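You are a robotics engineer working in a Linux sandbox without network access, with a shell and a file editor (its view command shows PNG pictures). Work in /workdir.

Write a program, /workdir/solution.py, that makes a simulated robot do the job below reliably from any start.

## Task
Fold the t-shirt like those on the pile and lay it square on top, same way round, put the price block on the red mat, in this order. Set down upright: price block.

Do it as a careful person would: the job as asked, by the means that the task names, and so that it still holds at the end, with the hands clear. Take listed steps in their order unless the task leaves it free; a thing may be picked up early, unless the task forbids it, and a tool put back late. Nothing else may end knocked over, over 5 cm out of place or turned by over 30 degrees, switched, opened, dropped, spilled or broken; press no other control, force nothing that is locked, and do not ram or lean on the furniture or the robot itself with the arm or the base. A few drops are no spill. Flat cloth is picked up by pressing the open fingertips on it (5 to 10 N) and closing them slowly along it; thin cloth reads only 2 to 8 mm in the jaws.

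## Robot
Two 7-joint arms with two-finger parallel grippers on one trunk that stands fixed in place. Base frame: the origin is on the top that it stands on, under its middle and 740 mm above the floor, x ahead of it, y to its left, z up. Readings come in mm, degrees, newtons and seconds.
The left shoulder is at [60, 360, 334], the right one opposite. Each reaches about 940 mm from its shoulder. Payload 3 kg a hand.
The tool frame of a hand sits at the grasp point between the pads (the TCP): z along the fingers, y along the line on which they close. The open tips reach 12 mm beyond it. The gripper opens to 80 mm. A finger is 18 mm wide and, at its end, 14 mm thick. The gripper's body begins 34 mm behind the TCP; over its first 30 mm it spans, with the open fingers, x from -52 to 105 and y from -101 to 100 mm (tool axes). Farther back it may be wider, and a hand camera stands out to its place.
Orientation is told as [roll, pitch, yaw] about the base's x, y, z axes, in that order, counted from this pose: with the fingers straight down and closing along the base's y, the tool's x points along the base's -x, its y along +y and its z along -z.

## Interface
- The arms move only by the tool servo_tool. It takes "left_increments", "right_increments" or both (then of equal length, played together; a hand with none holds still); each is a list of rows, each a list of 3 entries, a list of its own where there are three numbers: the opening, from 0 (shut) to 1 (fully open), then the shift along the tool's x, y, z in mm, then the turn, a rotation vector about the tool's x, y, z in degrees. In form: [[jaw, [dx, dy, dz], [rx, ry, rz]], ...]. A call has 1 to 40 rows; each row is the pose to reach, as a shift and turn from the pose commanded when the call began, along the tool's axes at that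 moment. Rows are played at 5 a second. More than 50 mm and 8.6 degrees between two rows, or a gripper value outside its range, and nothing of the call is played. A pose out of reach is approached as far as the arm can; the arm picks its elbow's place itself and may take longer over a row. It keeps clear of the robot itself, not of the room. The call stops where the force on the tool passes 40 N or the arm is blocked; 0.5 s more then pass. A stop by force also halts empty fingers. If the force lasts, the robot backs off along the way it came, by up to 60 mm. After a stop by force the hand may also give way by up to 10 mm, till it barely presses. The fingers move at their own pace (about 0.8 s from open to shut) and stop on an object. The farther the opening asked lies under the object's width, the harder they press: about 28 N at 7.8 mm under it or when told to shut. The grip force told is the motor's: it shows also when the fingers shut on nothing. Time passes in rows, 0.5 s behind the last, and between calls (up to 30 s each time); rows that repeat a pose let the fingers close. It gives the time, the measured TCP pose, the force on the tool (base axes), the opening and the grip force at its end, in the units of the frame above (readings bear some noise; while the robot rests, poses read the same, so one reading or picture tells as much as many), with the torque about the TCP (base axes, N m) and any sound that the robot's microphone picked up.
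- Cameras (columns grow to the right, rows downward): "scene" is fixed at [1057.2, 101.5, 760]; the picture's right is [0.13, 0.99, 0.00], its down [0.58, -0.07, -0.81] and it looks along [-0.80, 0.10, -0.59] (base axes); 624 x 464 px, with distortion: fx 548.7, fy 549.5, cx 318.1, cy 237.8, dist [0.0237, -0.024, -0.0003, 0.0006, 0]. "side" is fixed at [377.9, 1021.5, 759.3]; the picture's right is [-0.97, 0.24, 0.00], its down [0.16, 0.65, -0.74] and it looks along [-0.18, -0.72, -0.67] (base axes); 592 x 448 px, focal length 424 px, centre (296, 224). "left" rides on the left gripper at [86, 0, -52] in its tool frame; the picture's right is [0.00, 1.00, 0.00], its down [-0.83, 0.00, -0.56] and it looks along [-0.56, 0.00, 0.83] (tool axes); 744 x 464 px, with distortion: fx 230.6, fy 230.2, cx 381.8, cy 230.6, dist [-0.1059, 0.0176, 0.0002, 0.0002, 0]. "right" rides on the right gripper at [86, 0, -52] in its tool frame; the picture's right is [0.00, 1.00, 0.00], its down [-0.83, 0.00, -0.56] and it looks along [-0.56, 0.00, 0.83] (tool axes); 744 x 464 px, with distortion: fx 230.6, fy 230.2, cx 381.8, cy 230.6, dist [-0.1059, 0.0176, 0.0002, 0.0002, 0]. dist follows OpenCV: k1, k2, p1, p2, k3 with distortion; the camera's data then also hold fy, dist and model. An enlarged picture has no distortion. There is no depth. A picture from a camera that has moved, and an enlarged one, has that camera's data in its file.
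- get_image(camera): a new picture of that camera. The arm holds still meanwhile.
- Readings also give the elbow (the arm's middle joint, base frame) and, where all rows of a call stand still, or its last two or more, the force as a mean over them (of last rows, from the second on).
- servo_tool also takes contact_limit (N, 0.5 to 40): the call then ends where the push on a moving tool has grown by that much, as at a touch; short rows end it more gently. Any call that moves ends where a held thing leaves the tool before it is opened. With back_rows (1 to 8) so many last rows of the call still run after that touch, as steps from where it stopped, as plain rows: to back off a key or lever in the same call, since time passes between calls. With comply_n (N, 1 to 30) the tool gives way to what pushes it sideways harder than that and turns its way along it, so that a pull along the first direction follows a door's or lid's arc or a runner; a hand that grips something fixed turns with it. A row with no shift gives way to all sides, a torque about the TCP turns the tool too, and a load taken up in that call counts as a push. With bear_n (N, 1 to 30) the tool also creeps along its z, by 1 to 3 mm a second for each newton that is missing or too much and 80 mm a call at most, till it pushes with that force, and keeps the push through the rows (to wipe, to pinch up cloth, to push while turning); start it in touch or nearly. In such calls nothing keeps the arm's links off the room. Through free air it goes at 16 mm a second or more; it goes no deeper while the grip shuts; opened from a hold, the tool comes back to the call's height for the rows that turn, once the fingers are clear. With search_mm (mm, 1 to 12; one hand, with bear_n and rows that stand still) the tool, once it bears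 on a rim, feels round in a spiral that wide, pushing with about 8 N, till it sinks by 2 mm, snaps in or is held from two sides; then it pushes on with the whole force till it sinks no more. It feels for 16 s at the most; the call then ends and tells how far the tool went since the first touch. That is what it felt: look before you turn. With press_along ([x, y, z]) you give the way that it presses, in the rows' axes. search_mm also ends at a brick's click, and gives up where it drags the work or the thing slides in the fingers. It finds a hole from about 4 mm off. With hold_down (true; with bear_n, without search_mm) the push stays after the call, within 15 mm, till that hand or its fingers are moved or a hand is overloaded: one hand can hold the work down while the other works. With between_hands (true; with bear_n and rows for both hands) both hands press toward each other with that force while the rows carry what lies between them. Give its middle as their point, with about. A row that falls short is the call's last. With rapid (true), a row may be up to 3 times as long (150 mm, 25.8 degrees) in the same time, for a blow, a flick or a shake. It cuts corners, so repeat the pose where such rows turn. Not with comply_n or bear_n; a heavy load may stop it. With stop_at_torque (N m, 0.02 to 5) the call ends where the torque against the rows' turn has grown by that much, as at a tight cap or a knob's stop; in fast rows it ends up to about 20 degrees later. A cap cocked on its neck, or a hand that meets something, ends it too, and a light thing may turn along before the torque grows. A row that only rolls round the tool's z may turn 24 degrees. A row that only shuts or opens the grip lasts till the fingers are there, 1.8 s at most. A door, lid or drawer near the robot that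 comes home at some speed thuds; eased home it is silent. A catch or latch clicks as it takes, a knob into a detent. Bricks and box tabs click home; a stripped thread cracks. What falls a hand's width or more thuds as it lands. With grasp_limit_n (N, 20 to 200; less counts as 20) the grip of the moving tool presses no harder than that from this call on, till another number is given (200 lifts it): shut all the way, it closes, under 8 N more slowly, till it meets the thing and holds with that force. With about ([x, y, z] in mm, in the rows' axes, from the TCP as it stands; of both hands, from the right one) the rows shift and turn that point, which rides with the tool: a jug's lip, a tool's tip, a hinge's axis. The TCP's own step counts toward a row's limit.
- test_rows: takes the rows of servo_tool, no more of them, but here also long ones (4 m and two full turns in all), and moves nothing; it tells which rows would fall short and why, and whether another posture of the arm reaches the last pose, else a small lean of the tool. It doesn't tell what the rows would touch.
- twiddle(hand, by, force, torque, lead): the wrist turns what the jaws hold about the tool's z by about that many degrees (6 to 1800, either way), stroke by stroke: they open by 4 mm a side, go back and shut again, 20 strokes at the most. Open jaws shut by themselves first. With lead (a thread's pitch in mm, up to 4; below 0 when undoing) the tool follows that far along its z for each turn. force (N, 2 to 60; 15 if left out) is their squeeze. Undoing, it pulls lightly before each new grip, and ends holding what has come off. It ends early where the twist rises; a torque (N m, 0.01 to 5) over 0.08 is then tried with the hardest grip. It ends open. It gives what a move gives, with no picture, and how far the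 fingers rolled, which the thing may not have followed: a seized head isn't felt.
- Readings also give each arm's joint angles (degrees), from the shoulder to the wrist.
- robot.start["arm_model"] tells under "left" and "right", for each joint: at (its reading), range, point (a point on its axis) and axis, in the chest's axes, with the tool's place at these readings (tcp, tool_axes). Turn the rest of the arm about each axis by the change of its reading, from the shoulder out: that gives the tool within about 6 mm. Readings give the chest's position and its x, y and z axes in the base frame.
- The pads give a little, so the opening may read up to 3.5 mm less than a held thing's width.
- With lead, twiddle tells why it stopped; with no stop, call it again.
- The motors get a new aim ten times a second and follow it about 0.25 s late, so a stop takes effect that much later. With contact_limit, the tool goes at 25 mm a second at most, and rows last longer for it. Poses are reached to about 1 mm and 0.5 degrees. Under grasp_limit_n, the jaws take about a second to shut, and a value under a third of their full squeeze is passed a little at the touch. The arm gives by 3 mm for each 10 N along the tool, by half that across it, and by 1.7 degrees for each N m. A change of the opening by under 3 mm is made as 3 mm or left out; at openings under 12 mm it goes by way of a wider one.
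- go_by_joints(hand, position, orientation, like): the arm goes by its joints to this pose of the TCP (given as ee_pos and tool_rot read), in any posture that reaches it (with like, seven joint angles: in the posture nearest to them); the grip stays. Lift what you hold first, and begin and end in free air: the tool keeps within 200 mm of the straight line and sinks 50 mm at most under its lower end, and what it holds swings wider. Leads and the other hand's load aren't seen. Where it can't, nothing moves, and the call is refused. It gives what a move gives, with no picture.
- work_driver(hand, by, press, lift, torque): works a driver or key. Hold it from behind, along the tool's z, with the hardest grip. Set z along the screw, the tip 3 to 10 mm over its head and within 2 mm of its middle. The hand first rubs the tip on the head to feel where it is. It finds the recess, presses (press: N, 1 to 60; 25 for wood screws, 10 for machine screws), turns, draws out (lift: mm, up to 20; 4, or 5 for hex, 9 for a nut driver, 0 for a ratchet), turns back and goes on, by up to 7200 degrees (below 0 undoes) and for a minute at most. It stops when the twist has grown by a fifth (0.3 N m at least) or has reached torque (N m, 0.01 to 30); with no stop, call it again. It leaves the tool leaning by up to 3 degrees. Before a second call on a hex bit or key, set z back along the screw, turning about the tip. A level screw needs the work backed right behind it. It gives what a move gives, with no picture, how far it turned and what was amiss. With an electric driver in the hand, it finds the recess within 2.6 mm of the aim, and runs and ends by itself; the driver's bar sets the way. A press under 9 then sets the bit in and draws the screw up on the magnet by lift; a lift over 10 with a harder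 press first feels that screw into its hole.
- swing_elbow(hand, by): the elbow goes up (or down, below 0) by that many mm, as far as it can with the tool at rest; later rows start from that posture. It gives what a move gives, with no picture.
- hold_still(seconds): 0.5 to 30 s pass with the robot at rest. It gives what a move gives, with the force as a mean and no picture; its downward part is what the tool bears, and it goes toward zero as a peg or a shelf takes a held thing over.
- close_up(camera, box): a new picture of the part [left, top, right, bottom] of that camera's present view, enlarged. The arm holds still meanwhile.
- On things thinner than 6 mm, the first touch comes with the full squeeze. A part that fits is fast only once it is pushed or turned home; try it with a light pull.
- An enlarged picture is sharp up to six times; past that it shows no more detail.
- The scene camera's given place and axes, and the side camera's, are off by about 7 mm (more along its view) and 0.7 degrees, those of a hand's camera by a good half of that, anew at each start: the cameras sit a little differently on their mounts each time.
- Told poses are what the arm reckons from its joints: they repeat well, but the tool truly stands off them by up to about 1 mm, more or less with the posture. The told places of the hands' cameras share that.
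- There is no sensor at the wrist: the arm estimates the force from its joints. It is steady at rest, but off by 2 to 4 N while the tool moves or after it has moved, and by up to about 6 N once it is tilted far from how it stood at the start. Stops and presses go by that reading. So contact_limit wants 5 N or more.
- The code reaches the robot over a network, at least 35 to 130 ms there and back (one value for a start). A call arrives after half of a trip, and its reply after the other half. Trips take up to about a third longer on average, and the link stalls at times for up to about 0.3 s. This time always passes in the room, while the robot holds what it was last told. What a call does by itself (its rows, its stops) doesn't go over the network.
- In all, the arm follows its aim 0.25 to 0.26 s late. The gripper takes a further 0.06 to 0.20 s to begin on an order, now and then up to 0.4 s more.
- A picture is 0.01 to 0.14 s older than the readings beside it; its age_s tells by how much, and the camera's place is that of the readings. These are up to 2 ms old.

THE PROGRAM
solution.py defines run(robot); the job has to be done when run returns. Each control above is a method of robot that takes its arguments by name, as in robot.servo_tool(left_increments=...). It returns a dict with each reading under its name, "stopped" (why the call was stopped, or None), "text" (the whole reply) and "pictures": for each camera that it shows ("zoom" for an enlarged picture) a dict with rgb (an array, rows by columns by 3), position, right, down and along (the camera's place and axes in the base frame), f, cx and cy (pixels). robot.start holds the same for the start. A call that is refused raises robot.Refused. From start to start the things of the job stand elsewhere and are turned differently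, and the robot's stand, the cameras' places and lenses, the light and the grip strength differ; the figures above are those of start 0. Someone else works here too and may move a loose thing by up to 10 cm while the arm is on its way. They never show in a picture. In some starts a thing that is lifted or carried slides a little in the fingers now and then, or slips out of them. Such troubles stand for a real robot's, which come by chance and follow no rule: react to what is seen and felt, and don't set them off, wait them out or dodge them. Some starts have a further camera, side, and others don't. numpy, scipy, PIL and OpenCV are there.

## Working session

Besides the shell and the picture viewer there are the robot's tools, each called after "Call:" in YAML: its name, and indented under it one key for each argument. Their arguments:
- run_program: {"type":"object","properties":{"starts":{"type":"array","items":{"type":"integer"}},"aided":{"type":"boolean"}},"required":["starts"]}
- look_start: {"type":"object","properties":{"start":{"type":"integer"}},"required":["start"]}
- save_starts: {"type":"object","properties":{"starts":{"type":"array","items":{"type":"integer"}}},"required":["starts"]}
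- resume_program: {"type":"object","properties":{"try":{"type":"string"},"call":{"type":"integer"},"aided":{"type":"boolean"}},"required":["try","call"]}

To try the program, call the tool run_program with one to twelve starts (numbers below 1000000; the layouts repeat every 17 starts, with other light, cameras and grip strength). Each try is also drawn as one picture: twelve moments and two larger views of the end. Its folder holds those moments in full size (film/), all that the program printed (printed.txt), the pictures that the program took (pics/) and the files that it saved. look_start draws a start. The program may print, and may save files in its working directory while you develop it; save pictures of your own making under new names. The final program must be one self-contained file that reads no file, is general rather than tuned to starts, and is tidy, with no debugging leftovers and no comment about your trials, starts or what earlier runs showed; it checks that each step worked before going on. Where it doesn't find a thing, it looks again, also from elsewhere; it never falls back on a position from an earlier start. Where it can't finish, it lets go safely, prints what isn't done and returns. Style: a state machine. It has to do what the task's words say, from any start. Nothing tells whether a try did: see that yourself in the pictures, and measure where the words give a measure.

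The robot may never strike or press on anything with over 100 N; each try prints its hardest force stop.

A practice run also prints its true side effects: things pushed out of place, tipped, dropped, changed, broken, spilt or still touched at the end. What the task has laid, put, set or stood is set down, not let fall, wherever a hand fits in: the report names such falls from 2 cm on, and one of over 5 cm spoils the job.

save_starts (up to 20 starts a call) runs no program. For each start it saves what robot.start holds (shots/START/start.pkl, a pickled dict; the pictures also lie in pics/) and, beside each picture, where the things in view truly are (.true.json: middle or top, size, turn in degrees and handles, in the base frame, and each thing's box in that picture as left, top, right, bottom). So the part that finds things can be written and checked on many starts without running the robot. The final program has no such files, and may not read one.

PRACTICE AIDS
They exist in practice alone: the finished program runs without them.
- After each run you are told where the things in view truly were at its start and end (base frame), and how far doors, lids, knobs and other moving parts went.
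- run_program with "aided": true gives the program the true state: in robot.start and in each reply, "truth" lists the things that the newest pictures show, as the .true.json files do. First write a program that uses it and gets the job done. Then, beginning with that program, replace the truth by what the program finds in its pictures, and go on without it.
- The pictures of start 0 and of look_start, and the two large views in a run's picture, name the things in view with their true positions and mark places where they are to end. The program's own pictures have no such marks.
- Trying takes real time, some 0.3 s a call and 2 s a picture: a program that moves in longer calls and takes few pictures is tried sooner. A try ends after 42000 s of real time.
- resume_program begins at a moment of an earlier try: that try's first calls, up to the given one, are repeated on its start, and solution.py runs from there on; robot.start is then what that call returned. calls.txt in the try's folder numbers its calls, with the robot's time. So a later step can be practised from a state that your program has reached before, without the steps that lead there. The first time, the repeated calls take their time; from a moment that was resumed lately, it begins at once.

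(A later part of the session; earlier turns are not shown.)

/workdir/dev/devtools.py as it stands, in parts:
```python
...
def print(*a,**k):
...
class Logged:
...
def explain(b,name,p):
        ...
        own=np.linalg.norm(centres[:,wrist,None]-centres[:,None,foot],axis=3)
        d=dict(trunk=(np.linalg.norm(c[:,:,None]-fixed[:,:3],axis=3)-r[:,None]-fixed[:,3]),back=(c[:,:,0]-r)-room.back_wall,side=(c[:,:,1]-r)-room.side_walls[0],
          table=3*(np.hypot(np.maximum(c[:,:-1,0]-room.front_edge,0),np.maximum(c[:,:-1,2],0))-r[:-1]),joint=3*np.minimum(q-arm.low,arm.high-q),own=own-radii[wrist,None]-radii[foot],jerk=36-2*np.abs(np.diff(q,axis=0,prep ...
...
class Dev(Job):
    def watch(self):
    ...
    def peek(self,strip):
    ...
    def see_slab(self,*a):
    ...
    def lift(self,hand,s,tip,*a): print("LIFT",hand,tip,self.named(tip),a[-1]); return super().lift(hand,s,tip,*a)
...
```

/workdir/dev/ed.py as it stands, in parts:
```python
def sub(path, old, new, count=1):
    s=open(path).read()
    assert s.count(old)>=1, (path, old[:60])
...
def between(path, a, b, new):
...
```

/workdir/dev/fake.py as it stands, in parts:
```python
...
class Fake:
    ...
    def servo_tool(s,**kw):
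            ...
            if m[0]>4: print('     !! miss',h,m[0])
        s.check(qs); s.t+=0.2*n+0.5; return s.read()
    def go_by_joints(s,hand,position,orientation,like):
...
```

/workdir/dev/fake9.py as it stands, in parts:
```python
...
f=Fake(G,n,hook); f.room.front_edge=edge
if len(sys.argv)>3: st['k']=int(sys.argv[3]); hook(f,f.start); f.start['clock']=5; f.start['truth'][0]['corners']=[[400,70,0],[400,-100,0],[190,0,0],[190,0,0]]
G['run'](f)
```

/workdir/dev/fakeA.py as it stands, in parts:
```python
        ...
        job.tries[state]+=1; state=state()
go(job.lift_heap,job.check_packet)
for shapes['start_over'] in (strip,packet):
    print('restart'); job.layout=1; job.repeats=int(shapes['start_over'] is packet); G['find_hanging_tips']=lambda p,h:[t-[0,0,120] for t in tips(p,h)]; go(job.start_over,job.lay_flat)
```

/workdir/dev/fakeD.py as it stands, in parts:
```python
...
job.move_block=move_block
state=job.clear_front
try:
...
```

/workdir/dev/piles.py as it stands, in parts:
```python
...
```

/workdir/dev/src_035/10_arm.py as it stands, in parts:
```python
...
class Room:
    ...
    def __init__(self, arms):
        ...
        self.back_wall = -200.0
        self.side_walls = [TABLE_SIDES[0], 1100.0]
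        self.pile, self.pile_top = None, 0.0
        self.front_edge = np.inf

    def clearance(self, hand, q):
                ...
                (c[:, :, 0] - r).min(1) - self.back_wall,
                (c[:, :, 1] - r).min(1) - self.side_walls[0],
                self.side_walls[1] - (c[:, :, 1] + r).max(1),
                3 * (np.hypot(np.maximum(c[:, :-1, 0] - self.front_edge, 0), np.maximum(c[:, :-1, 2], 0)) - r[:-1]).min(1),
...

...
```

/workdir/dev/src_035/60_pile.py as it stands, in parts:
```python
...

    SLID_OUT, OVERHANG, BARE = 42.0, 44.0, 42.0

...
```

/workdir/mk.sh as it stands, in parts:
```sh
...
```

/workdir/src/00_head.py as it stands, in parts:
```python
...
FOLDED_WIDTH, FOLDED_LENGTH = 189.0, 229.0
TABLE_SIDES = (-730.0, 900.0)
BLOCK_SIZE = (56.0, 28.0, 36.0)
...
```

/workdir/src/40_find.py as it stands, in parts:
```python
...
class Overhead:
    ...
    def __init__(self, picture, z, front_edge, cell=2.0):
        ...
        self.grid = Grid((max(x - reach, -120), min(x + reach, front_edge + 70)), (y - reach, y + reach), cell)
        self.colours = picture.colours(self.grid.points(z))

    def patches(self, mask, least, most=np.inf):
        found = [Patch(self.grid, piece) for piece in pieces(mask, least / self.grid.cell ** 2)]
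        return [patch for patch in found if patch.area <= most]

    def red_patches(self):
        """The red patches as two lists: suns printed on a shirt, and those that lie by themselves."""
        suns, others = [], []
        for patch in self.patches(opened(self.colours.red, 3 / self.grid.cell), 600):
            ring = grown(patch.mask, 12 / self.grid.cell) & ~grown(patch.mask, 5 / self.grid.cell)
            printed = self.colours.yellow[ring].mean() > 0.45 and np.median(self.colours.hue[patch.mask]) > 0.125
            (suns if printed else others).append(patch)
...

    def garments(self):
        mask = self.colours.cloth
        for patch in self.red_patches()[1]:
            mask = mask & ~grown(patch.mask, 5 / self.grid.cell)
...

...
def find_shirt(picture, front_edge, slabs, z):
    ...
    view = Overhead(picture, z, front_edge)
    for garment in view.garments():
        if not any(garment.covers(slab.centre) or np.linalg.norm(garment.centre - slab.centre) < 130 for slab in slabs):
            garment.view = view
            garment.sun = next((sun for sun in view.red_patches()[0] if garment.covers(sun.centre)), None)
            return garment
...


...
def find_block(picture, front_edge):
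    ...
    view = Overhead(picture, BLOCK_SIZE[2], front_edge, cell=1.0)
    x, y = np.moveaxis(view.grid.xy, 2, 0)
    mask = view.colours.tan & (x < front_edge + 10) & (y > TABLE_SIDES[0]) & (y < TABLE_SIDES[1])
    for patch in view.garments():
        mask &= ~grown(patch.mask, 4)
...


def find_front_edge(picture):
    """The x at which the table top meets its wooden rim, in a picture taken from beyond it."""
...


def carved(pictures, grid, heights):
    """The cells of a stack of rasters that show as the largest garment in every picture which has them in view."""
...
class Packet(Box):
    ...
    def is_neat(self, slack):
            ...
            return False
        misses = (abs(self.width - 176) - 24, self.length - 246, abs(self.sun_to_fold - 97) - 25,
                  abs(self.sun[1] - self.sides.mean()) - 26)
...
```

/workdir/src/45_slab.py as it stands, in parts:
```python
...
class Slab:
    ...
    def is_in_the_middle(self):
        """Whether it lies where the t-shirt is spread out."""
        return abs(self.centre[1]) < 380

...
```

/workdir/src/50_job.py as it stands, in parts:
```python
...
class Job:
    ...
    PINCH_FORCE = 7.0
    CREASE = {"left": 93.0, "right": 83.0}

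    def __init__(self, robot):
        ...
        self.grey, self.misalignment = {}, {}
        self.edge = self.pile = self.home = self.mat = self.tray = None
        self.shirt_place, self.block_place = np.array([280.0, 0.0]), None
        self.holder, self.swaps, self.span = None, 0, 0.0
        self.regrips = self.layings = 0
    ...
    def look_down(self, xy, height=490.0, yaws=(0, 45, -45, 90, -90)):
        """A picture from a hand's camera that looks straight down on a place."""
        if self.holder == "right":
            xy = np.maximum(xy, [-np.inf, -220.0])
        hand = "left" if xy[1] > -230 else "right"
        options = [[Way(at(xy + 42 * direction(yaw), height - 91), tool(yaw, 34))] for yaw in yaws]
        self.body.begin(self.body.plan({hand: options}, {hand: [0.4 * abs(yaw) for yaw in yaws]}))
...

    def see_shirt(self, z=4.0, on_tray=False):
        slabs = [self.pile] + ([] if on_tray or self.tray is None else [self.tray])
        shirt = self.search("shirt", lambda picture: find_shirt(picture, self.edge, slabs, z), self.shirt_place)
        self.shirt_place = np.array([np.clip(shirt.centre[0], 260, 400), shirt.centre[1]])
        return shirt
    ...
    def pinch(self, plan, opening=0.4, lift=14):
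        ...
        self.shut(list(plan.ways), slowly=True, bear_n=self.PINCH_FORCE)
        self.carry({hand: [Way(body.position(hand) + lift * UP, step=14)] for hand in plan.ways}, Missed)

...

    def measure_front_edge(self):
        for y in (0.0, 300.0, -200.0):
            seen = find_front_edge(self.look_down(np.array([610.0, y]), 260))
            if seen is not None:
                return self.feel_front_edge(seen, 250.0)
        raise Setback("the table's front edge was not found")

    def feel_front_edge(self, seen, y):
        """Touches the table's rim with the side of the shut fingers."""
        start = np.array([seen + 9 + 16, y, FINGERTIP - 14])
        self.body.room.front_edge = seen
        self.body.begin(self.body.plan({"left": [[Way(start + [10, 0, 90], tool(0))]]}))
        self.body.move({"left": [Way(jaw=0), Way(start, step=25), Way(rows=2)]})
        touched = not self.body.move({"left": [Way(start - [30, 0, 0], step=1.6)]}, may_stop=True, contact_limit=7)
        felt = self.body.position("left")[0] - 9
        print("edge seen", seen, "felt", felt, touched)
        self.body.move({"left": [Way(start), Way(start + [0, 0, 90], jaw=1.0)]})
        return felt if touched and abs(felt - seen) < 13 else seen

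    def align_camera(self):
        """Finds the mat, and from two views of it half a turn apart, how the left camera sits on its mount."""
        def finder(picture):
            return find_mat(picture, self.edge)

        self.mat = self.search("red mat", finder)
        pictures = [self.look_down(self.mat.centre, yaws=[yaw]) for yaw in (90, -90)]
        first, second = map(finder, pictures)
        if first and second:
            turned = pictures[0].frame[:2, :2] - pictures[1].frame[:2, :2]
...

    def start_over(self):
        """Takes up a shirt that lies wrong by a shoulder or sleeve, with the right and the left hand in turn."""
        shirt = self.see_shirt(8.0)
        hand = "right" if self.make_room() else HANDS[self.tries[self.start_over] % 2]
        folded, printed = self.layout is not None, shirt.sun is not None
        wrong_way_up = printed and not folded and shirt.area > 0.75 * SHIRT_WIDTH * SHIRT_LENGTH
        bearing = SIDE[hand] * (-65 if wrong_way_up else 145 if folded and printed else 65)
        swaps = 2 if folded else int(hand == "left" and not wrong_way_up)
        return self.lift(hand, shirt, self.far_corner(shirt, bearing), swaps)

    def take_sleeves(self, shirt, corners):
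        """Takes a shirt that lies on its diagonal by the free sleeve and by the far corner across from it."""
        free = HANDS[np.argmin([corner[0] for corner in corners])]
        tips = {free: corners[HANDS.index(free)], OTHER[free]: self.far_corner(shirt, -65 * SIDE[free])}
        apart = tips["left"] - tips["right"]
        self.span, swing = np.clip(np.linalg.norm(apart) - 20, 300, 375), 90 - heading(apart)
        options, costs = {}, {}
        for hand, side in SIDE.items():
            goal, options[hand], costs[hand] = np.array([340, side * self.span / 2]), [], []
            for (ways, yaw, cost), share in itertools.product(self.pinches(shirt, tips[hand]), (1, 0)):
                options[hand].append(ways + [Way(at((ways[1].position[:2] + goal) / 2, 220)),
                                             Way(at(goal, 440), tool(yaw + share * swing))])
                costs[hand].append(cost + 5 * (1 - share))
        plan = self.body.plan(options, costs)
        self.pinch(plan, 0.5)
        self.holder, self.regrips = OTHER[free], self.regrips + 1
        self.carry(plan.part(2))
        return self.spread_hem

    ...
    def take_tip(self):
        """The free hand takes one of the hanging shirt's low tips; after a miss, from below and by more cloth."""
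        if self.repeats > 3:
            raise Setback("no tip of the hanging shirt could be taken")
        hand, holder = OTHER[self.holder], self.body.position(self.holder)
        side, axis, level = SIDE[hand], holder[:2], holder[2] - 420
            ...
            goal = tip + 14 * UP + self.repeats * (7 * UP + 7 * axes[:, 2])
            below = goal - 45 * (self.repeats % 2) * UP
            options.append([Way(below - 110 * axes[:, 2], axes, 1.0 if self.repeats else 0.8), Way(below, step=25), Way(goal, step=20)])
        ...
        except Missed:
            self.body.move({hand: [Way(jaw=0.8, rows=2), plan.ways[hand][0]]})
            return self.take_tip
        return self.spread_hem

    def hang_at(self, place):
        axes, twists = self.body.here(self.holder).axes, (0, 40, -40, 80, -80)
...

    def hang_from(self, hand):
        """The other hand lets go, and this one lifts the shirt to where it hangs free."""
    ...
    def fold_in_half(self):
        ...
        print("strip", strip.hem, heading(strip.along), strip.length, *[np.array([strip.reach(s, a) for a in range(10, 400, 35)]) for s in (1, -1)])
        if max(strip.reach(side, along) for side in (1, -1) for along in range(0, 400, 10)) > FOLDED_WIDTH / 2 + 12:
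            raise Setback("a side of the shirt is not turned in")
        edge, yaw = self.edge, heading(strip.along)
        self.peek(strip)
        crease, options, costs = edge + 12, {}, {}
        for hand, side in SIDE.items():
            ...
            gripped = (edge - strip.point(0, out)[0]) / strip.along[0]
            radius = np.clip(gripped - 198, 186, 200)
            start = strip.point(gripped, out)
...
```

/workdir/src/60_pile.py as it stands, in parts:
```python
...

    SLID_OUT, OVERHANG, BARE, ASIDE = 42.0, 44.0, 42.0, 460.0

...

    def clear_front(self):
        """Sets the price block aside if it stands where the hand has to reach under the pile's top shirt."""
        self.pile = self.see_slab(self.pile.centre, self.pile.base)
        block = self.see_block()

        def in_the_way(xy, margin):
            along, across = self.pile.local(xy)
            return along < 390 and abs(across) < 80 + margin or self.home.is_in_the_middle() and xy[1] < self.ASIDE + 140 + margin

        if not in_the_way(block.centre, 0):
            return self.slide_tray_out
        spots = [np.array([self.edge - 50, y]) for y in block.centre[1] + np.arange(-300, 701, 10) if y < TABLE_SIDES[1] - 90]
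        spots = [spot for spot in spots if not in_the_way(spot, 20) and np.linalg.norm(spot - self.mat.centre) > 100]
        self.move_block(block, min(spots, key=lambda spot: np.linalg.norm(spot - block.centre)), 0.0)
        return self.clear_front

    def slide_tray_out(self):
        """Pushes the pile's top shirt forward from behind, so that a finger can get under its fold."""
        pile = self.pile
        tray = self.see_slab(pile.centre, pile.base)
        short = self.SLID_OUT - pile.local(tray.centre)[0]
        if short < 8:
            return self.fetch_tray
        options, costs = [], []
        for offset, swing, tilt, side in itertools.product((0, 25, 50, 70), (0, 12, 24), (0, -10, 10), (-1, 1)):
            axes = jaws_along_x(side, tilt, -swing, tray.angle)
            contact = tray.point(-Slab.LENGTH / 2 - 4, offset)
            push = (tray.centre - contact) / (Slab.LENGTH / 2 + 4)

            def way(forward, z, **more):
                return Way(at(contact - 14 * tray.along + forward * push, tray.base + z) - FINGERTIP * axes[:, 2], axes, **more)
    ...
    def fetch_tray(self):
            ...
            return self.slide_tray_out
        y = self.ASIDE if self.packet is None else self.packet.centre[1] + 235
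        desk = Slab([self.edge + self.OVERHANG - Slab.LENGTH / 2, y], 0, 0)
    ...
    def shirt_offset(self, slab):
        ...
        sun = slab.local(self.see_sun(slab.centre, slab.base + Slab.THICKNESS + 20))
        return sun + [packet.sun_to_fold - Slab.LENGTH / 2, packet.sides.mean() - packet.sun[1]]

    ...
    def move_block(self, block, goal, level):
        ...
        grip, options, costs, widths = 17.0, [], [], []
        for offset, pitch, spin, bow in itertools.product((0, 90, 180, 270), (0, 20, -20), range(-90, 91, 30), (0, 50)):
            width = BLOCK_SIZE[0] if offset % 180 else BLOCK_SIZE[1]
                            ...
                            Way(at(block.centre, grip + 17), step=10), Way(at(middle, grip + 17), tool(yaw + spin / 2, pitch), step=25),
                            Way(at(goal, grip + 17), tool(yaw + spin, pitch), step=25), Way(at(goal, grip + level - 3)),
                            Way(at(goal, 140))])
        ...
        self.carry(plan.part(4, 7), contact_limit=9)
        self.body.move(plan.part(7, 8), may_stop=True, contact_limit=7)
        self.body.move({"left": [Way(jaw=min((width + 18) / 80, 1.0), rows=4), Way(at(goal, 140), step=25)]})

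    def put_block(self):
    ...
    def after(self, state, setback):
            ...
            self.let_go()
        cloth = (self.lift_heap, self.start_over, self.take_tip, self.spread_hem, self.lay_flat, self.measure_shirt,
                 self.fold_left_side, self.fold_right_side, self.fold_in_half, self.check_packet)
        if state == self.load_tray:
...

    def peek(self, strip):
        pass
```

View /tmp/s.png

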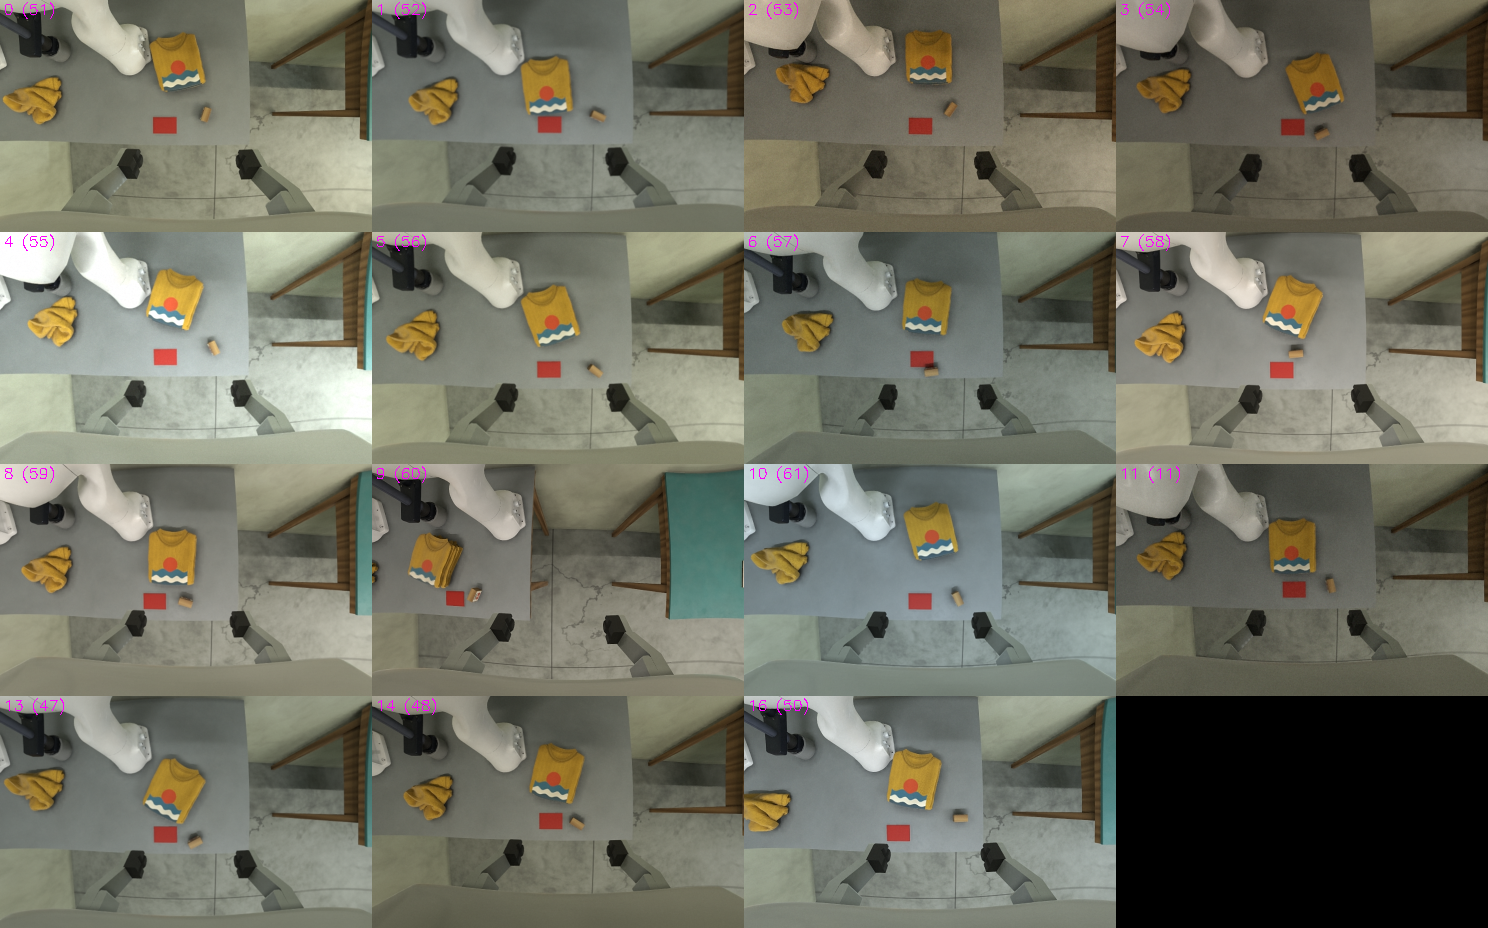

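```bash
cd /workdir && for s in 51 55 58 59 61 60; do grep -A8 '^block' runs/036_start$s/dev.txt | grep -E 'servo.* 1[0-9]\] .* gap (2[0-9]|5[0-9])\.[0-9]/[23][0-9]|, 2[0-2]\] .*gap (2|5)[0-9]\.[0-9]/[23]' | cut -c1-130; done; grep -A22 'STATE clear_front call 103' runs/036_start51/dev.txt | cut -c1-170; cat > /tmp/rim.py <<'E'
import sys,glob,json; sys.path.insert(0,'/workdir/dev')
from hangs import *
for d in sorted(glob.glob('/workdir/runs/03[56]_*')):
    fs=[f for f in sorted(glob.glob(d+'/pics/*_left.png')) if '/000_' not in f]
    grey=pic(N,fs[0]).grey; p=pic(N,fs[1],grey)
    g=N['Grid']((300,700),p.position[1]+np.array([-200,200]),1.0); s=p.colours(g.points(0)).wood.mean(1)
    i=np.argmax(s>0.5*s.max()); print(d[-7:],'max %.2f'%s.max(),300+i,np.round(s[i-6:i+16:2],1))
    if d.endswith(('26','60')):
        for f in fs:
            p=pic(N,f,grey)
            if p.position[1]>500 and p.frame[2,2]<-0.99:
                g=N['Grid']((350,470),(400,640),1.0); s=p.colours(g.points(0)).wood.mean(0); print('   ',p.position.round(),'%.2f'%s.max(),400+np.argmax(s>0.5*s.max()))
E
python3 /tmp/rim.py | head -50
```

```text
  #207 servo t=454 (+1.6, real 2) L [380, 742, 16] [0, 20, -17] F[-1, 1, 1] gap 28.0/39.9 
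  #209 servo t=466 (+1.6, real 2) L [346, 512, 20] [0, 20, -17] F[-1, 1, 2] gap 28.0/39.9 STOP stopped in row 1 (left hand): the f
  #177 servo t=396 (+1.5, real 1) L [311, 720, 17] [0, 20, 26] F[-1, 0, 0] gap 27.9/33.9 
  #179 servo t=408 (+1.5, real 2) L [346, 515, 20] [0, 20, -3] F[-1, 0, 0] gap 27.9/33.9 STOP stopped in row 1 (left hand): the fo
  #179 servo t=406 (+1.7, real 1) L [330, 579, 17] [0, -20, -174] F[-2, 0, 0] gap 56.0/23.4 
  #181 servo t=412 (+1.5, real 2) L [399, 515, 20] [0, -20, -174] F[0, 3, 1] gap 56.0/23.0 STOP stopped in row 1 (left hand): the 
  #117 servo t=267 (+1.5, real 1) L [397, 599, 16] [0, 20, -16] F[-1, 1, 0] gap 56.0/26.0 
  #119 servo t=272 (+1.7, real 2) L [433, 639, 16] [0, 20, -16] F[-1, 0, 0] gap 56.0/26.3 STOP stopped in row 1 (left hand): the f
  #194 servo t=438 (+1.7, real 1) L [433, 640, 17] [0, -20, -106] F[0, 1, -2] gap 28.1/26.0 
  #196 servo t=448 (+1.6, real 2) L [398, 465, 20] [0, -20, 164] F[-1, 0, 0] gap 28.1/26.1 STOP stopped in row 1 (left hand): the 
  #37 servo t=58 (+1.5, real 2) L [372, 233, 17] [0, 20, -28] F[2, -2, 2] gap 28.1/33.8 
  #39 servo t=76 (+1.4, real 2) L [431, 624, 13] [0, 20, 2] F[1, -2, 1] gap 28.1/34.1 
STATE clear_front call 103
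  #104 go_by t=244 (+3.0, real 2) L [212, 570, 399] [0, 34, 0] F[0, 1, 2] gap 79.6/0.0 
slab [ 92. 570.] 12.6
  T [92, 570, 52] y102.0 t0| [85, 571, 31] y104.0 t0| [81, 563, 10] y101.0 t0|
  #106 go_by t=246 (+2.0, real 1) L [364, 650, 399] [0, 34, 0] F[-2, 0, 1] gap 79.6/0.1 
  #108 go_by t=248 (+2.0, real 1) L [341, 685, 199] [0, 34, 0] F[1, 0, 2] gap 79.6/0.0 
PLAN move_block 35 {'l': 6}
  #110 go_by t=252 (+3.5, real 2) L [300, 687, 140] [0, 0, -19] F[-1, 2, 0] gap 79.6/0.0 
block [300. 687.] -18.5 56.9 28.8 again (array([299., 688.]), np.float64(-18.5))
  #112 servo t=253 (+1.4, real 1) L [301, 687, 57] [0, 0, -18] F[1, 0, 1] gap 59.6/0.1 
  #113 servo t=256 (+2.3, real 2) L [300, 686, 16] [0, 0, -18] F[-1, 0, 1] gap 59.6/0.1 
  #114 servo t=258 (+1.8, real 1) L [300, 687, 17] [0, 0, -18] F[-1, 1, 1] gap 0.0/29.6 
SETBACK clear_front the fingers shut on nothing
  truth [[290, 13, 9], [295, 27, 9], [305, 4, 25], [300, 10, 17]] [232, 5, 18] 47 0.3
  #117 servo t=259 (+1.9, real 1) L [300, 687, 17] [0, 0, -18] F[-1, 0, 1] gap 24.0/0.1 
  #118 servo t=261 (+1.7, real 1) L [299, 686, 150] [0, 0, -18] F[1, 0, 2] gap 24.0/0.1 
STATE clear_front call 118
  #119 go_by t=264 (+2.8, real 2) L [212, 569, 399] [0, 34, 0] F[0, 1, 0] gap 24.0/0.1 
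  #120 servo t=265 (+1.4, real 1) L [212, 569, 399] [0, 34, 0] F[0, 1, 0] gap 79.5/0.0 
slab [ 92. 569.] 12.4
  T [92, 570, 52] y102.0 t0| [85, 571, 31] y104.0 t0| [81, 563, 10] y101.0 t0|
  #122 go_by t=267 (+1.9, real 1) L [342, 686, 399] [0, 34, 0] F[-1, 0, 2] gap 79.5/0.1 
  #124 go_by t=269 (+2.0, real 1) L [308, 597, 199] [0, 34, 0] F[1, 0, 2] gap 79.5/0.0 
start34 max 1.00 442 [0.  0.  0.  1.  1.  1.  1.  0.6 0.  0.  0. ]
start35 max 1.00 429 [0.  0.  0.  0.9 1.  1.  1.  1.  0.1 0.1 0.1]
start36 max 0.98 437 [0.  0.  0.  0.6 1.  1.  1.  0.8 0.1 0.1 0.1]
start37 max 1.00 444 [0.  0.  0.  0.6 1.  1.  1.  0.6 0.1 0.1 0.1]
start38 max 1.00 434 [0.  0.  0.  0.9 1.  1.  1.  1.  0.4 0.  0. ]
start40 max 1.00 445 [0.  0.  0.  0.9 1.  1.  1.  0.2 0.1 0.1 0.1]
start41 max 1.00 492 [0.  0.  0.1 0.8 1.  0.5 0.1 0.1 0.1 0.1 0.1]
start42 max 1.00 491 [0.  0.  0.1 0.8 1.  0.4 0.1 0.1 0.1 0.1 0.1]
start44 max 1.00 481 [0.  0.  0.  0.9 1.  1.  0.4 0.1 0.1 0.1 0.1]
start47 max 1.00 488 [0.  0.  0.  1.  1.  1.  0.1 0.1 0.1 0.1 0.1]
start48 max 1.00 434 [0.  0.  0.  0.9 1.  1.  1.  0.8 0.1 0.1 0.1]
start50 max 1.00 480 [0.  0.  0.  0.7 1.  1.  0.4 0.  0.  0.  0. ]
start26 max 1.00 480 [0.  0.  0.  0.5 1.  1.  0.5 0.1 0.1 0.1 0.1]
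    [298. 619. 490.] 0.00 400
    [299. 619. 489.] 0.00 400
    [430. 624. 489.] 0.31 489
    [386. 521. 289.] 0.21 487
    [376. 707. 289.] 0.97 490
    [299. 618. 490.] 0.00 400
    [321. 519. 290.] 0.00 400
    [432. 623. 490.] 0.32 488
    [386. 520. 289.] 0.22 487
    [379. 706. 290.] 0.97 490
    [299. 618. 489.] 0.00 400
    [321. 518. 290.] 0.00 400
    [431. 624. 490.] 0.30 488
    [299. 619. 490.] 0.00 400
    [323. 520. 290.] 0.00 400
    [299. 620. 489.] 0.00 400
    [322. 520. 290.] 0.00 400
start51 max 1.00 428 [0.  0.  0.2 0.6 1.  1.  1.  0.7 0.4 0.1 0. ]
start52 max 1.00 429 [0.  0.  0.  0.5 1.  1.  1.  1.  0.6 0.1 0.1]
start53 max 0.95 437 [0.  0.  0.1 0.5 0.9 0.9 0.9 0.8 0.4 0.1 0.1]
start54 max 0.96 439 [0.  0.  0.  0.5 1.  0.9 0.9 0.7 0.2 0.1 0.1]
start55 max 1.00 435 [0.  0.  0.  0.6 1.  1.  1.  1.  0.  0.  0. ]
start56 max 1.00 483 [0.  0.  0.  0.6 1.  1.  0.4 0.1 0.1 0.1 0.1]
start57 max 0.99 447 [0.  0.  0.  0.7 1.  1.  0.9 0.4 0.1 0.1 0.1]
start58 max 1.00 485 [0.  0.  0.  1.  1.  1.  0.1 0.1 0.1 0.1 0.1]
start59 max 1.00 486 [0.  0.  0.  0.6 1.  1.  0.3 0.  0.  0.1 0.1]
start60 max 1.00 484 [0.  0.  0.  0.6 1.  1.  0.5 0.1 0.1 0.1 0.1]
    [299. 621. 490.] 0.00 400
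    [298. 621. 490.] 0.00 400
    [431. 624. 489.] 0.33 483
    [299. 620. 490.] 0.17 619
    [320. 525. 290.] 0.12 551
    [329. 718. 290.] 1.00 483
    [334. 865. 489.] 1.00 487
    [299. 620. 489.] 0.17 619
    [320. 525. 290.] 0.13 552
    [331. 718. 290.] 1.00 483
```

```bash
cd /workdir && rm -rf dev/src_036 && cp -r src dev/src_036 && cat > /tmp/p1.py <<'E'
import sys; sys.path.insert(0,'/workdir/dev')
from ed import *
# rim
between(F,'def find_front_edge','def carved','''def find_rim(picture, grid, axis):
    """Where, along an axis of the raster, the table top meets its wooden rim, in a picture taken from beyond it."""
    share = picture.colours(grid.points(0)).wood.mean(1 - axis)
    if share.max() < 0.7:
        return None
    return float(grid.origin[axis] + grid.cell * np.argmax(share > 0.6 * share.max()))


''')
between(J,'    def measure_front_edge','    def align_camera','''    def measure_front_edge(self):
        for y in (0.0, 300.0, -200.0):
            seen = find_rim(self.look_down(np.array([610.0, y]), 260), Grid((300, 700), (y - 200, y + 200), 1.0), 0)
            felt = seen and self.feel_front_edge(seen, 250.0)
            if felt:
                return felt
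        raise Setback("the table's front edge was not found")

    def feel_front_edge(self, seen, y):
        """Touches the table's rim with the side of the shut fingers."""
        start = np.array([seen + 9 + 18, y, FINGERTIP - 14])
        self.body.room.front_edge = seen
        self.body.begin(self.body.plan({"left": [[Way(start + [10, 0, 90], tool(0))]]}))
        self.body.move({"left": [Way(jaw=0), Way(start, step=25), Way(rows=2)]})
        touched = not self.body.move({"left": [Way(start - [45, 0, 0], step=1.6)]}, may_stop=True, contact_limit=7)
        felt = self.body.position("left")[0] - 9
        print("edge seen", seen, "felt", felt, touched)
        self.body.move({"left": [Way(start), Way(start + [0, 0, 90], jaw=1.0)]})
        return felt if touched and felt < seen + 12 else None

    def table_reach(self, y):
        """How far toward `y` the table reaches on the left."""
        picture = self.look_down(np.array([self.edge - 70, y + 130]), 230)
        rim = find_rim(picture, Grid((self.edge - 130, self.edge - 10), (y - 200, y + 130), 1.0), 1)
        print("rim", y, rim)
        return y if rim is None else min(y, rim - 5)

''')
sub(H,'TABLE_SIDES = (-730.0, 900.0)','WORKSPACE_SIDES = (-730.0, 1200.0)')
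sub(A,'self.side_walls = [TABLE_SIDES[0], 1100.0]\n        ','')
sub(A,'self.side_walls[0]','WORKSPACE_SIDES[0]'); sub(A,'self.side_walls[1]','WORKSPACE_SIDES[1]')
sub(F,'''    x, y = np.moveaxis(view.grid.xy, 2, 0)
    mask = view.colours.tan & (x < front_edge + 10) & (y > TABLE_SIDES[0]) & (y < TABLE_SIDES[1])
''','''    mask = view.colours.tan & (view.grid.xy[:, :, 0] < front_edge + 10) & (view.grid.xy[:, :, 1] < 930)
''')
# slabs masked out of the shirt
sub(F,'''        self.colours = picture.colours(self.grid.points(z))

    def patches''','''        self.colours = picture.colours(self.grid.points(z))
        self.eye, self.z = picture.position, z

    def filled_by(self, slab):
        """The cells in which a pressed shirt shows, with what it lies on."""
        mask = False
        for z in (0, slab.base + Slab.THICKNESS):
            xy = self.eye[:2] + (self.grid.xy - self.eye[:2]) * (self.eye[2] - z) / (self.eye[2] - self.z)
            mask = mask | (np.abs(slab.local(xy)) < [FOLDED_LENGTH / 2 + 6, FOLDED_WIDTH / 2 + 6]).all(2)
        return mask

    def patches''')
sub(F,'''    def garments(self):
        mask = self.colours.cloth
''','''    def garments(self, slabs=()):
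        """The garments that show, but for the given pressed shirts."""
        mask = self.colours.cloth
        for slab in slabs:
            mask = mask & ~self.filled_by(slab)
''')
sub(F,'''    for garment in view.garments():
        if not any(garment.covers(slab.centre) or np.linalg.norm(garment.centre - slab.centre) < 130 for slab in slabs):
            garment.view = view
''','''    for garment in view.garments(slabs):
        if all(np.linalg.norm(garment.centre - slab.centre) > 130 for slab in slabs):
''')
sub(J,'''    def see_shirt(self, z=4.0, on_tray=False):
        slabs = [self.pile] + ([] if on_tray or self.tray is None else [self.tray])
        shirt = self.search("shirt", lambda picture: find_shirt(picture, self.edge, slabs, z), self.shirt_place)
''','''    def find_shirt(self, picture, z):
        return find_shirt(picture, self.edge, [slab for slab in (self.pile, self.tray) if slab], z)

    def see_shirt(self, z=4.0):
        shirt = self.search("shirt", lambda picture: self.find_shirt(picture, z), self.shirt_place)
''')
sub(S,'return abs(self.centre[1]) < 380','return abs(self.centre[1]) < 360')
# block
between(P,'    def clear_front','    def slide_tray_out','''    def clear_front(self):
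        """Sets the price block aside if it stands where the hands or the cloth have to pass."""
        self.pile = self.see_slab(self.pile.centre, self.pile.base)
        block = self.see_block()
        spot = self.spot_behind_tray(block) if self.home.is_in_the_middle() else self.spot_beside_pile(block)
        if spot is None:
            return self.slide_tray_out
        self.move_block(block, spot, 0.0)
        return self.clear_front

    def spot_beside_pile(self, block):
        """The nearest place that leaves the hand room to reach under the pile's top shirt."""
        def in_the_way(xy, margin):
            along, across = self.pile.local(xy)
            return along < 390 and abs(across) < 80 + margin

        if not in_the_way(block.centre, 0):
            return None
        spots = [np.array([self.edge - 50, block.centre[1] + shift]) for shift in sorted(range(-300, 301, 10), key=abs)]
        spots = [spot for spot in spots if not in_the_way(spot, 20) and np.linalg.norm(spot - self.mat.centre) > 100]
        reach = self.table_reach(spots[0][1] + 55)
        return min(spots, key=lambda spot: spot[1] + 55 > reach)

    def spot_behind_tray(self, block):
        """With the pile in the middle, tray and block wait at the table's left end while the t-shirt is folded."""
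        self.aside = self.aside or max(self.table_reach(560.0) - 100, 370.0)
        spot = np.array([self.edge + self.OVERHANG - Slab.LENGTH - 52, self.aside + 40])
        return spot if np.linalg.norm(block.centre - spot) > 20 else None

''')
sub(P,'SLID_OUT, OVERHANG, BARE, ASIDE = 42.0, 44.0, 42.0, 460.0','SLID_OUT, OVERHANG, BARE = 42.0, 44.0, 42.0')
sub(P,'y = self.ASIDE if','y = self.aside if')
sub(J,'self.edge = self.pile = self.home = self.mat = self.tray = None','self.edge = self.pile = self.home = self.mat = self.tray = self.aside = None')
sub(P,'(0, 20, -20), range(-90, 91, 30)','(0, 20, -20, 35), range(-90, 91, 30)')
sub(P,'Way(at(goal, grip + level - 3)),','Way(at(goal, grip + level - 8)),')
sub(P,'''        self.body.move(plan.part(7, 8), may_stop=True, contact_limit=7)
        self.body.move({"left": [Way(jaw=min((width + 18) / 80, 1.0), rows=4), Way(at(goal, 140), step=25)]})
''','''        if self.body.move(plan.part(7, 8), may_stop=True, contact_limit=7):
            self.block_place = block.centre
            self.carry({"left": plan.ways["left"][6:3:-1]})
            raise Setback("nothing was felt under the price block")
        self.body.move({"left": [Way(jaw=min((width + 18) / 80, 1.0), rows=4), Way(at(goal, 140), step=25)]})
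''')
# pinch, creases, flap
sub(J,'step=14)] for hand in plan.ways}, Missed)','step=14)] for hand in plan.ways}, Missed, may_stop=True)')
sub(J,'CREASE = {"left": 93.0, "right": 83.0}','CREASE = {"left": 96.0, "right": 86.0}')
sub(J,'> FOLDED_WIDTH / 2 + 12:','> FOLDED_WIDTH / 2 + 16:')
sub(J,'radius = np.clip(gripped - 198, 186, 200)','radius = np.clip(gripped - 202, 183, 196)')
sub(F,'''        misses = (abs(self.width - 176) - 24, self.length - 246, abs(self.sun_to_fold - 97) - 25,''','''        misses = (abs(self.width - 179) - 25, self.length - 252, abs(self.sun_to_fold - 102) - 28,''')
sub(P,'return sun + [packet.sun_to_fold - Slab.LENGTH / 2,','return sun + [min(packet.sun_to_fold, 114) - Slab.LENGTH / 2,')
E
python3 /tmp/p1.py; grep -n 'TABLE_SIDES\|on_tray\|\.view\b' src/* dev/devtools.py
```

```text
(no output)
```

```bash
cd /workdir && cat > /tmp/p2.py <<'E'
import sys; sys.path.insert(0,'/workdir/dev')
from ed import *
sub(H,'WORKSPACE_SIDES = (-730.0, 1200.0)','WORKSPACE_SIDES = (-730.0, 1200.0)\nWIDEST_TABLE = 930.0')
sub(F,'''    mask = view.colours.tan & (view.grid.xy[:, :, 0] < front_edge + 10) & (view.grid.xy[:, :, 1] < 930)
''','''    mask = view.colours.tan & (view.grid.xy < [front_edge + 10, WIDEST_TABLE]).all(2)
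''')
sub(J,'''        if self.holder == "right":
            xy = np.maximum(xy, [-np.inf, -220.0])
        hand = "left" if xy[1] > -230 else "right"
''','''        hand = OTHER[self.holder] if self.holder else "left" if xy[1] > -230 else "right"
        xy = np.array([xy[0], SIDE[hand] * max(SIDE[hand] * xy[1], -230)])
''')
between(J,'    def start_over','    def take_sleeves','''    def start_over(self):
        """Takes up a shirt that lies wrong: by its better sleeve if it lies open, else by either corner in turn."""
        shirt = self.see_shirt(8.0)
        folded, printed, count = self.layout is not None, shirt.sun is not None, self.tries[self.start_over]
        hand = "right" if self.make_room() else HANDS[count % 2]
        if folded or shirt.area < 0.75 * SHIRT_WIDTH * SHIRT_LENGTH:
            return self.lift(hand, shirt, self.far_corner(shirt, SIDE[hand] * (145 if folded and printed else 65)), 1 + folded)
        sleeves = {hand: self.far_corner(shirt, side * (-65 if printed else 65)) for hand, side in SIDE.items()}
        if count < 3 and not self.make_room():
            hand = max(HANDS, key=lambda hand: abs(sleeves[hand][1] - shirt.centre[1]))
        return self.lift(hand, shirt, sleeves[hand], 0)

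    def lay_out(self):
        """Drags the hanging shirt out along the table and lets it go, so that its lowest end lies free."""
        side = SIDE[self.holder]
        self.look_down(np.array([300.0, -540.0 * side]))
        self.hang_at([270, -240 * side, 600], [270, -240 * side, 500], [365, 320 * side, 60])
        self.dropped, self.shirt_place = self.body.position(self.holder)[:2], np.array([310.0, 0.0])
        self.let_go()
        return self.lift_far_end

    def lift_far_end(self):
        shirt = self.see_shirt(8.0)
        outline = shirt.outline[shirt.outline[:, 0] < self.edge - 12]
        tip = outline[np.argmax(np.linalg.norm(outline - self.dropped, axis=1))]
        return self.lift("left" if self.dropped[1] < 0 else "right", shirt, tip, max(self.swaps - 1, 0))

''')
sub(J,'self.holder, self.swaps, self.span = None, 0, 0.0','self.holder, self.dropped, self.swaps, self.span = None, None, 0, 0.0')
sub(J,'''        if self.repeats > 3:
            raise Setback("no tip of the hanging shirt could be taken")
''','')
sub(J,'''            self.body.move({hand: [Way(jaw=0.8, rows=2), plan.ways[hand][0]]})
            return self.take_tip
''','''            self.body.move({hand: [Way(jaw=0.8, rows=2), plan.ways[hand][0]]})
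            return self.lay_out if self.repeats else self.take_tip
''')
sub(J,'below = goal - 45 * (self.repeats % 2) * UP','below = goal - 45 * self.repeats * UP')
between(J,'    def hang_at','    def hang_from','''    def hang_at(self, *places):
        """Carries the hanging shirt through the places, with the hand pointing down."""
        yaw, twists = heading(self.body.here(self.holder).axes[:, 1]) - 90, (0, 40, -40, 80, -80)
        options = [[Way(place, tool(yaw + twist), step=40) for place in places] for twist in twists]
        self.carry(self.body.plan({self.holder: options}, {self.holder: 0.1 * np.abs(twists)}, placed=[self.holder]).ways)

''')
sub(P,'cloth = (self.lift_heap, self.start_over, self.take_tip, self.spread_hem, self.lay_flat, self.measure_shirt,\n                 self.fold_left_side,','cloth = (self.lift_heap, self.start_over, self.lay_out, self.lift_far_end, self.take_tip, self.spread_hem,\n                 self.lay_flat, self.measure_shirt, self.fold_left_side,')
E
python3 /tmp/p2.py; cat > /tmp/p3.py <<'E'
import sys; sys.path.insert(0,'/workdir/dev')
from ed import *
sub('/workdir/dev/fakeD.py',"state=job.clear_front","G['find_rim']=lambda *a:486.0\nstate=job.clear_front")
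sub('/workdir/dev/fakeA.py',"go(job.lift_heap,job.check_packet)\nfor","""if len(sys.argv)>3:
    shapes['lift_far_end']=patch(rect((310,20),90,500,150))
    for h in g.HANDS:
      for yaw in (-60,0,70,150):
        b=job.body; job.holder=None; b.move({k:[g.Way(jaw=1)] for k in g.HANDS}); b.begin(b.plan({h:[[g.Way(job.hanging_place(h),g.tool(yaw))]]})); b.move({h:[g.Way(jaw=0)]}); job.holder=h; job.see_tips(g.OTHER[h],270)
        print(h,yaw); go(job.lay_out,job.take_tip)
    sys.exit()
go(job.lift_heap,job.check_packet)
for""")
E
python3 /tmp/p3.py; ./mk.sh dev/e23.py; cd dev; timeout 500 python3 fakeA.py 1 432 x 2>&1 | cut -c1-170 | tail -70
```

```text
Traceback (most recent call last):
  File "/workdir/dev/fakeA.py", line 33, in <module>
    b=job.body; job.holder=None; b.move({k:[g.Way(jaw=1)] for k in g.HANDS}); b.begin(b.plan({h:[[g.Way(job.hanging_place(h),g.tool(yaw))]]})); b.move({h:[g.Way(jaw=0)]})
                                                                                      ~~~~~~^^^^^^^^^^^^^^^^^^^^^^^^^^^^^^^^^^^^^^^^^^^^^^^^^
  File "<string>", line 408, in plan
  File "<string>", line 1858, in explain
AttributeError: 'Room' object has no attribute 'side_walls'
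```

```bash
cd /workdir/dev; timeout 500 python3 fakeD.py 1 3 2>&1 | cut -c1-170 | tail -70
```

```text
Traceback (most recent call last):
  File "/workdir/dev/fakeD.py", line 36, in <module>
    name=state.__name__; t=time.time(); nx=state(); print(name,'%.1fs'%(time.time()-t)); job.repeats=job.repeats+1 if nx==state else 0; state=nx
                                           ~~~~~^^
  File "<string>", line 1480, in clear_front
  File "<string>", line 1018, in see_slab
  File "<string>", line 998, in search
  File "<string>", line 989, in look_down
  File "<string>", line 408, in plan
  File "<string>", line 1858, in explain
AttributeError: 'Room' object has no attribute 'side_walls'
```

```bash
cd /workdir; sed -i 's/room.side_walls\[0\]/WORKSPACE_SIDES[0]/' dev/devtools.py; ./mk.sh dev/e23.py; cd dev; (timeout 500 python3 fakeD.py 1 3 > /tmp/d.txt 2>&1 &) ; timeout 500 python3 fakeA.py 1 432 x 2>&1 | cut -c1-170 | tail -70; sleep 20; cut -c1-170 /tmp/d.txt | tail -70
```

```text
    PLAN <module> 35 {'l': 0}
    PLAN see_tips 24 {'r': 0}
left -60
    PLAN hang_at -537 {'l': 1} l.joint4=0@[304, -232, 540] l.jerk4=11@[270, -233, 595]
Traceback (most recent call last):
  File "/workdir/dev/fakeA.py", line 34, in <module>
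    print(h,yaw); go(job.lay_out,job.take_tip)
                  ~~^^^^^^^^^^^^^^^^^^^^^^^^^^
  File "/workdir/dev/fakeA.py", line 28, in go
    job.tries[state]+=1; state=state()
                               ~~~~~^^
  File "<string>", line 1178, in lay_out
  File "<string>", line 1283, in hang_at
  File "<string>", line 410, in plan
NoRoom: the arms have no room for the move
    block -> [258. 421.]
    PLAN move_block 22 {'l': 50}
    SETBACK clear_front nothing was felt under the price block
['fold the t-shirt', 'lay it square on the pile', 'put the price block on the red mat']
```

```bash
cd /workdir && cat > /tmp/p2.py <<'E'
import sys; sys.path.insert(0,'/workdir/dev')
from ed import *
between(J,'    def hang_at','    def hang_from','''    def hang_at(self, *places):
        """Carries the hanging shirt through the places. The hand points down, and outward where it has to reach far."""
        hand, twists = self.holder, (0, 40, -40, 80, -80)
        yaw, side = heading(self.body.here(hand).axes[:, 1]) - 90, SIDE[hand]
        options = [[Way(place, turn([1, 0, 0], -45 * side * (place[1] * side < 0)) @ tool(yaw + twist), step=40) for place in places]
                   for twist in twists]
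        self.carry(self.body.plan({hand: options}, {hand: 0.1 * np.abs(twists)}, placed=[hand]).ways)

''')
sub('/workdir/dev/fake.py',"s.check(qs); s.t+=0.2*n+0.5; return s.read()","s.check(qs); s.t+=0.2*n+0.5; r=s.read()\n        if kw.get('contact_limit')==7: r['stopped']='touch'\n        return r")
E
python3 /tmp/p2.py; ./mk.sh dev/e23.py; cd dev; (timeout 500 python3 fakeD.py 1 3 > /tmp/d.txt 2>&1 &) ; timeout 500 python3 fakeA.py 1 432 x 2>&1 | cut -c1-170 | tail -70; sleep 20; cut -c1-170 /tmp/d.txt | tail -70
```

```text
    PLAN <module> 35 {'l': 0}
    PLAN see_tips 24 {'r': 0}
left -60
    PLAN hang_at -29 {'l': 4} l.joint4=7@[359, 288, 84] l.jerk5=-1@[363, 321, 60]
Traceback (most recent call last):
  File "/workdir/dev/fakeA.py", line 34, in <module>
    print(h,yaw); go(job.lay_out,job.take_tip)
                  ~~^^^^^^^^^^^^^^^^^^^^^^^^^^
  File "/workdir/dev/fakeA.py", line 28, in go
    job.tries[state]+=1; state=state()
                               ~~~~~^^
  File "<string>", line 1178, in lay_out
  File "<string>", line 1285, in hang_at
  File "<string>", line 410, in plan
NoRoom: the arms have no room for the move
    block -> [258. 421.]
    PLAN move_block 22 {'l': 50}
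clear_front 1.6s
clear_front 0.1s
    PLAN slide_tray_out 6 {'l': 5} l.joint4=5@[86, 81, 121]
     !! clearance {'left': 6, 'between': 130}
     !! clearance {'left': 6, 'between': 241}
     !! clearance {'left': 6, 'between': 233}
slide_tray_out 0.3s
slide_tray_out 0.0s
    PLAN ferry 35 {'l': 0}
fetch_tray 0.1s
    PLAN lift_heap 35 {'r': 0}
lift_heap 0.0s
    PLAN hang_at 35 {'r': 0}
      pile [220.  38.] -19
    PLAN shove 7 {'l': 0} l.joint4=6@[280, 146, 72]
     !! clearance {'left': 8, 'between': 276}
     !! clearance {'left': 8, 'between': 355}
     !! clearance {'left': 6, 'between': 114}
shove_pile_aside 0.2s
      pile [ 384. -432.] 11
    PLAN hang_at 35 {'r': 0}
shove_pile_aside 0.0s
take_tip 0.0s
check_packet 0.0s
    PLAN ferry 35 {'l': 1}
fetch_tray 0.1s
check_packet 0.0s
    PLAN load_tray 22 {'l': 25, 'r': 3} between=21@[437, 80, 161]
load_tray 2.6s
      pile [ 383. -431.] 12
    PLAN shove 34 {'r': 0}
shove_pile_home 0.3s
      pile [214.  32.] -6
shove_pile_home 0.1s
    PLAN ferry 35 {'l': 1}
return_tray 0.1s
    PLAN push_tray_home 35 {'l': 0}
push_tray_home 0.1s
    PLAN square_shirt 35 {'l': 0}
square_shirt 0.1s
square_shirt 0.0s
    block -> [397. 115.]
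    PLAN move_block 22 {'l': 220}
put_block 1.5s
put_block 0.1s
['fold the t-shirt']
```

```bash
cd /workdir && cat > /tmp/p2.py <<'E'
import sys; sys.path.insert(0,'/workdir/dev')
from ed import *
between(J,'    def hang_at','    def hang_from','''    def hang_at(self, *places, lean=0.0):
        """Carries the hanging shirt through the places, with the fingers down or leaning toward the other arm."""
        hand, twists = self.holder, (0, 40, -40, 80, -80)
        yaw, leaning = heading(self.body.here(hand).axes[:, 1]) - 90, turn([-SIDE[hand], 0, 0], lean)
        options = [[Way(place, leaning @ tool(yaw + twist), step=40) for place in places] for twist in twists]
        self.carry(self.body.plan({hand: options}, {hand: 0.1 * np.abs(twists)}, placed=[hand]).ways)

''')
sub(J,"self.hang_at([270, -240 * side, 600], [270, -240 * side, 500], [365, 320 * side, 60])","self.hang_at([270, -240 * side, 590], [270, -240 * side, 500], [385, 310 * side, 75], lean=35)")
E
python3 /tmp/p2.py; ./mk.sh dev/e23.py; cd dev; timeout 500 python3 fakeA.py 1 432 x 2>&1 | grep -v 'module\|see_tips' | cut -c1-170 | tail -70
```

```text
left -60
    PLAN hang_at 22 {'l': 0}
    PLAN lift 33 {'r': 33}
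left 0
    PLAN hang_at 17 {'l': 0}
    PLAN lift 33 {'r': 33}
left 70
    PLAN hang_at 22 {'l': 2}
    PLAN lift 33 {'r': 33}
left 150
    PLAN hang_at 0 {'l': 0} l.joint7=0@[372, 248, 122]
     !! clearance {'left': 0, 'between': 39}
     !! clearance {'left': 0, 'between': 513}
     !! clearance {'left': 0, 'between': 513}
     !! clearance {'left': 0, 'between': 494}
    PLAN lift 33 {'r': 33}
right -60
    PLAN hang_at 22 {'r': 0}
    PLAN lift 20 {'l': 33}
right 0
    PLAN hang_at 17 {'r': 0}
    PLAN lift 20 {'l': 33}
right 70
    PLAN hang_at 17 {'r': 0}
    PLAN lift 20 {'l': 33}
right 150
    PLAN hang_at 2 {'r': 0} r.joint4=2@[359, -187, 169]
     !! clearance {'right': 2, 'between': 65}
    PLAN lift 20 {'l': 33}
```

```bash
cd /workdir && python3 - <<'E'
import sys; sys.path.insert(0,'dev')
from piles import layout
for n in (17,1,2,3,6): print(n,layout(n)['pile']['centre'])
from ed import *
sub(J,"        self.peek(strip)\n","")
sub(P,"\n\n    def peek(self, strip):\n        pass","")
E
cat > dev/e24.py <<'E'
class Forced(Dev):
    """In some layouts, a restart is forced once, and the try ends when the shirt is flat again."""
    def when(self):
        for p,s in (((64,597),"check_packet"),((167,654),"fold_in_half"),((130,586),"measure_shirt"),((92,570),"fold_in_half"),(P1,"check_packet")):
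            if np.linalg.norm(self.home.centre-p)<9: return s
    def force(self,name):
        if self.when()==name and not self.tries[self.start_over]: raise Setback("FORCED")
    def check_packet(self): n=super().check_packet(); self.force("check_packet"); return n
    def fold_in_half(self): self.force("fold_in_half"); return super().fold_in_half()
    def measure_shirt(self):
        self.force("measure_shirt"); return super().measure_shirt()
    def fold_left_side(self):
        if self.when() and self.tries[self.start_over]: return None
        return super().fold_left_side()
def run(robot):
    job=Forced(Logged(robot)); job.MOST_RESTARTS=3; job.MOST_TRIES=14; job.MOST_REPEATS=3
    try: job.run()
    except Exception:
        import traceback; print(traceback.format_exc())
    print("END"); job.watch()
E
python3 - <<'E'
import sys; sys.path.insert(0,'/workdir/dev')
from piles import layout
for n in range(1,18): print(n%17,[round(x) for x in layout(n)['pile']['centre'][:2]],end='; ')
E
```

```text
17 [92.0, 570.0, 52.0]
1 [192.0, 558.0, 52.0]
2 [64.0, 597.0, 52.0]
3 [167.0, 654.0, 52.0]
6 [130.0, 586.0, 52.0]
1 [192, 558]; 2 [64, 597]; 3 [167, 654]; 4 [109, 561]; 5 [177, 574]; 6 [130, 586]; 7 [136, 565]; 8 [212, 546]; 9 [219, 36]; 10 [105, 610]; 11 [168, 563]; 12 [145, 580]; 13 [214, 557]; 14 [149, 591]; 15 [146, 572]; 16 [178, 539]; 0 [92, 570]; 
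```

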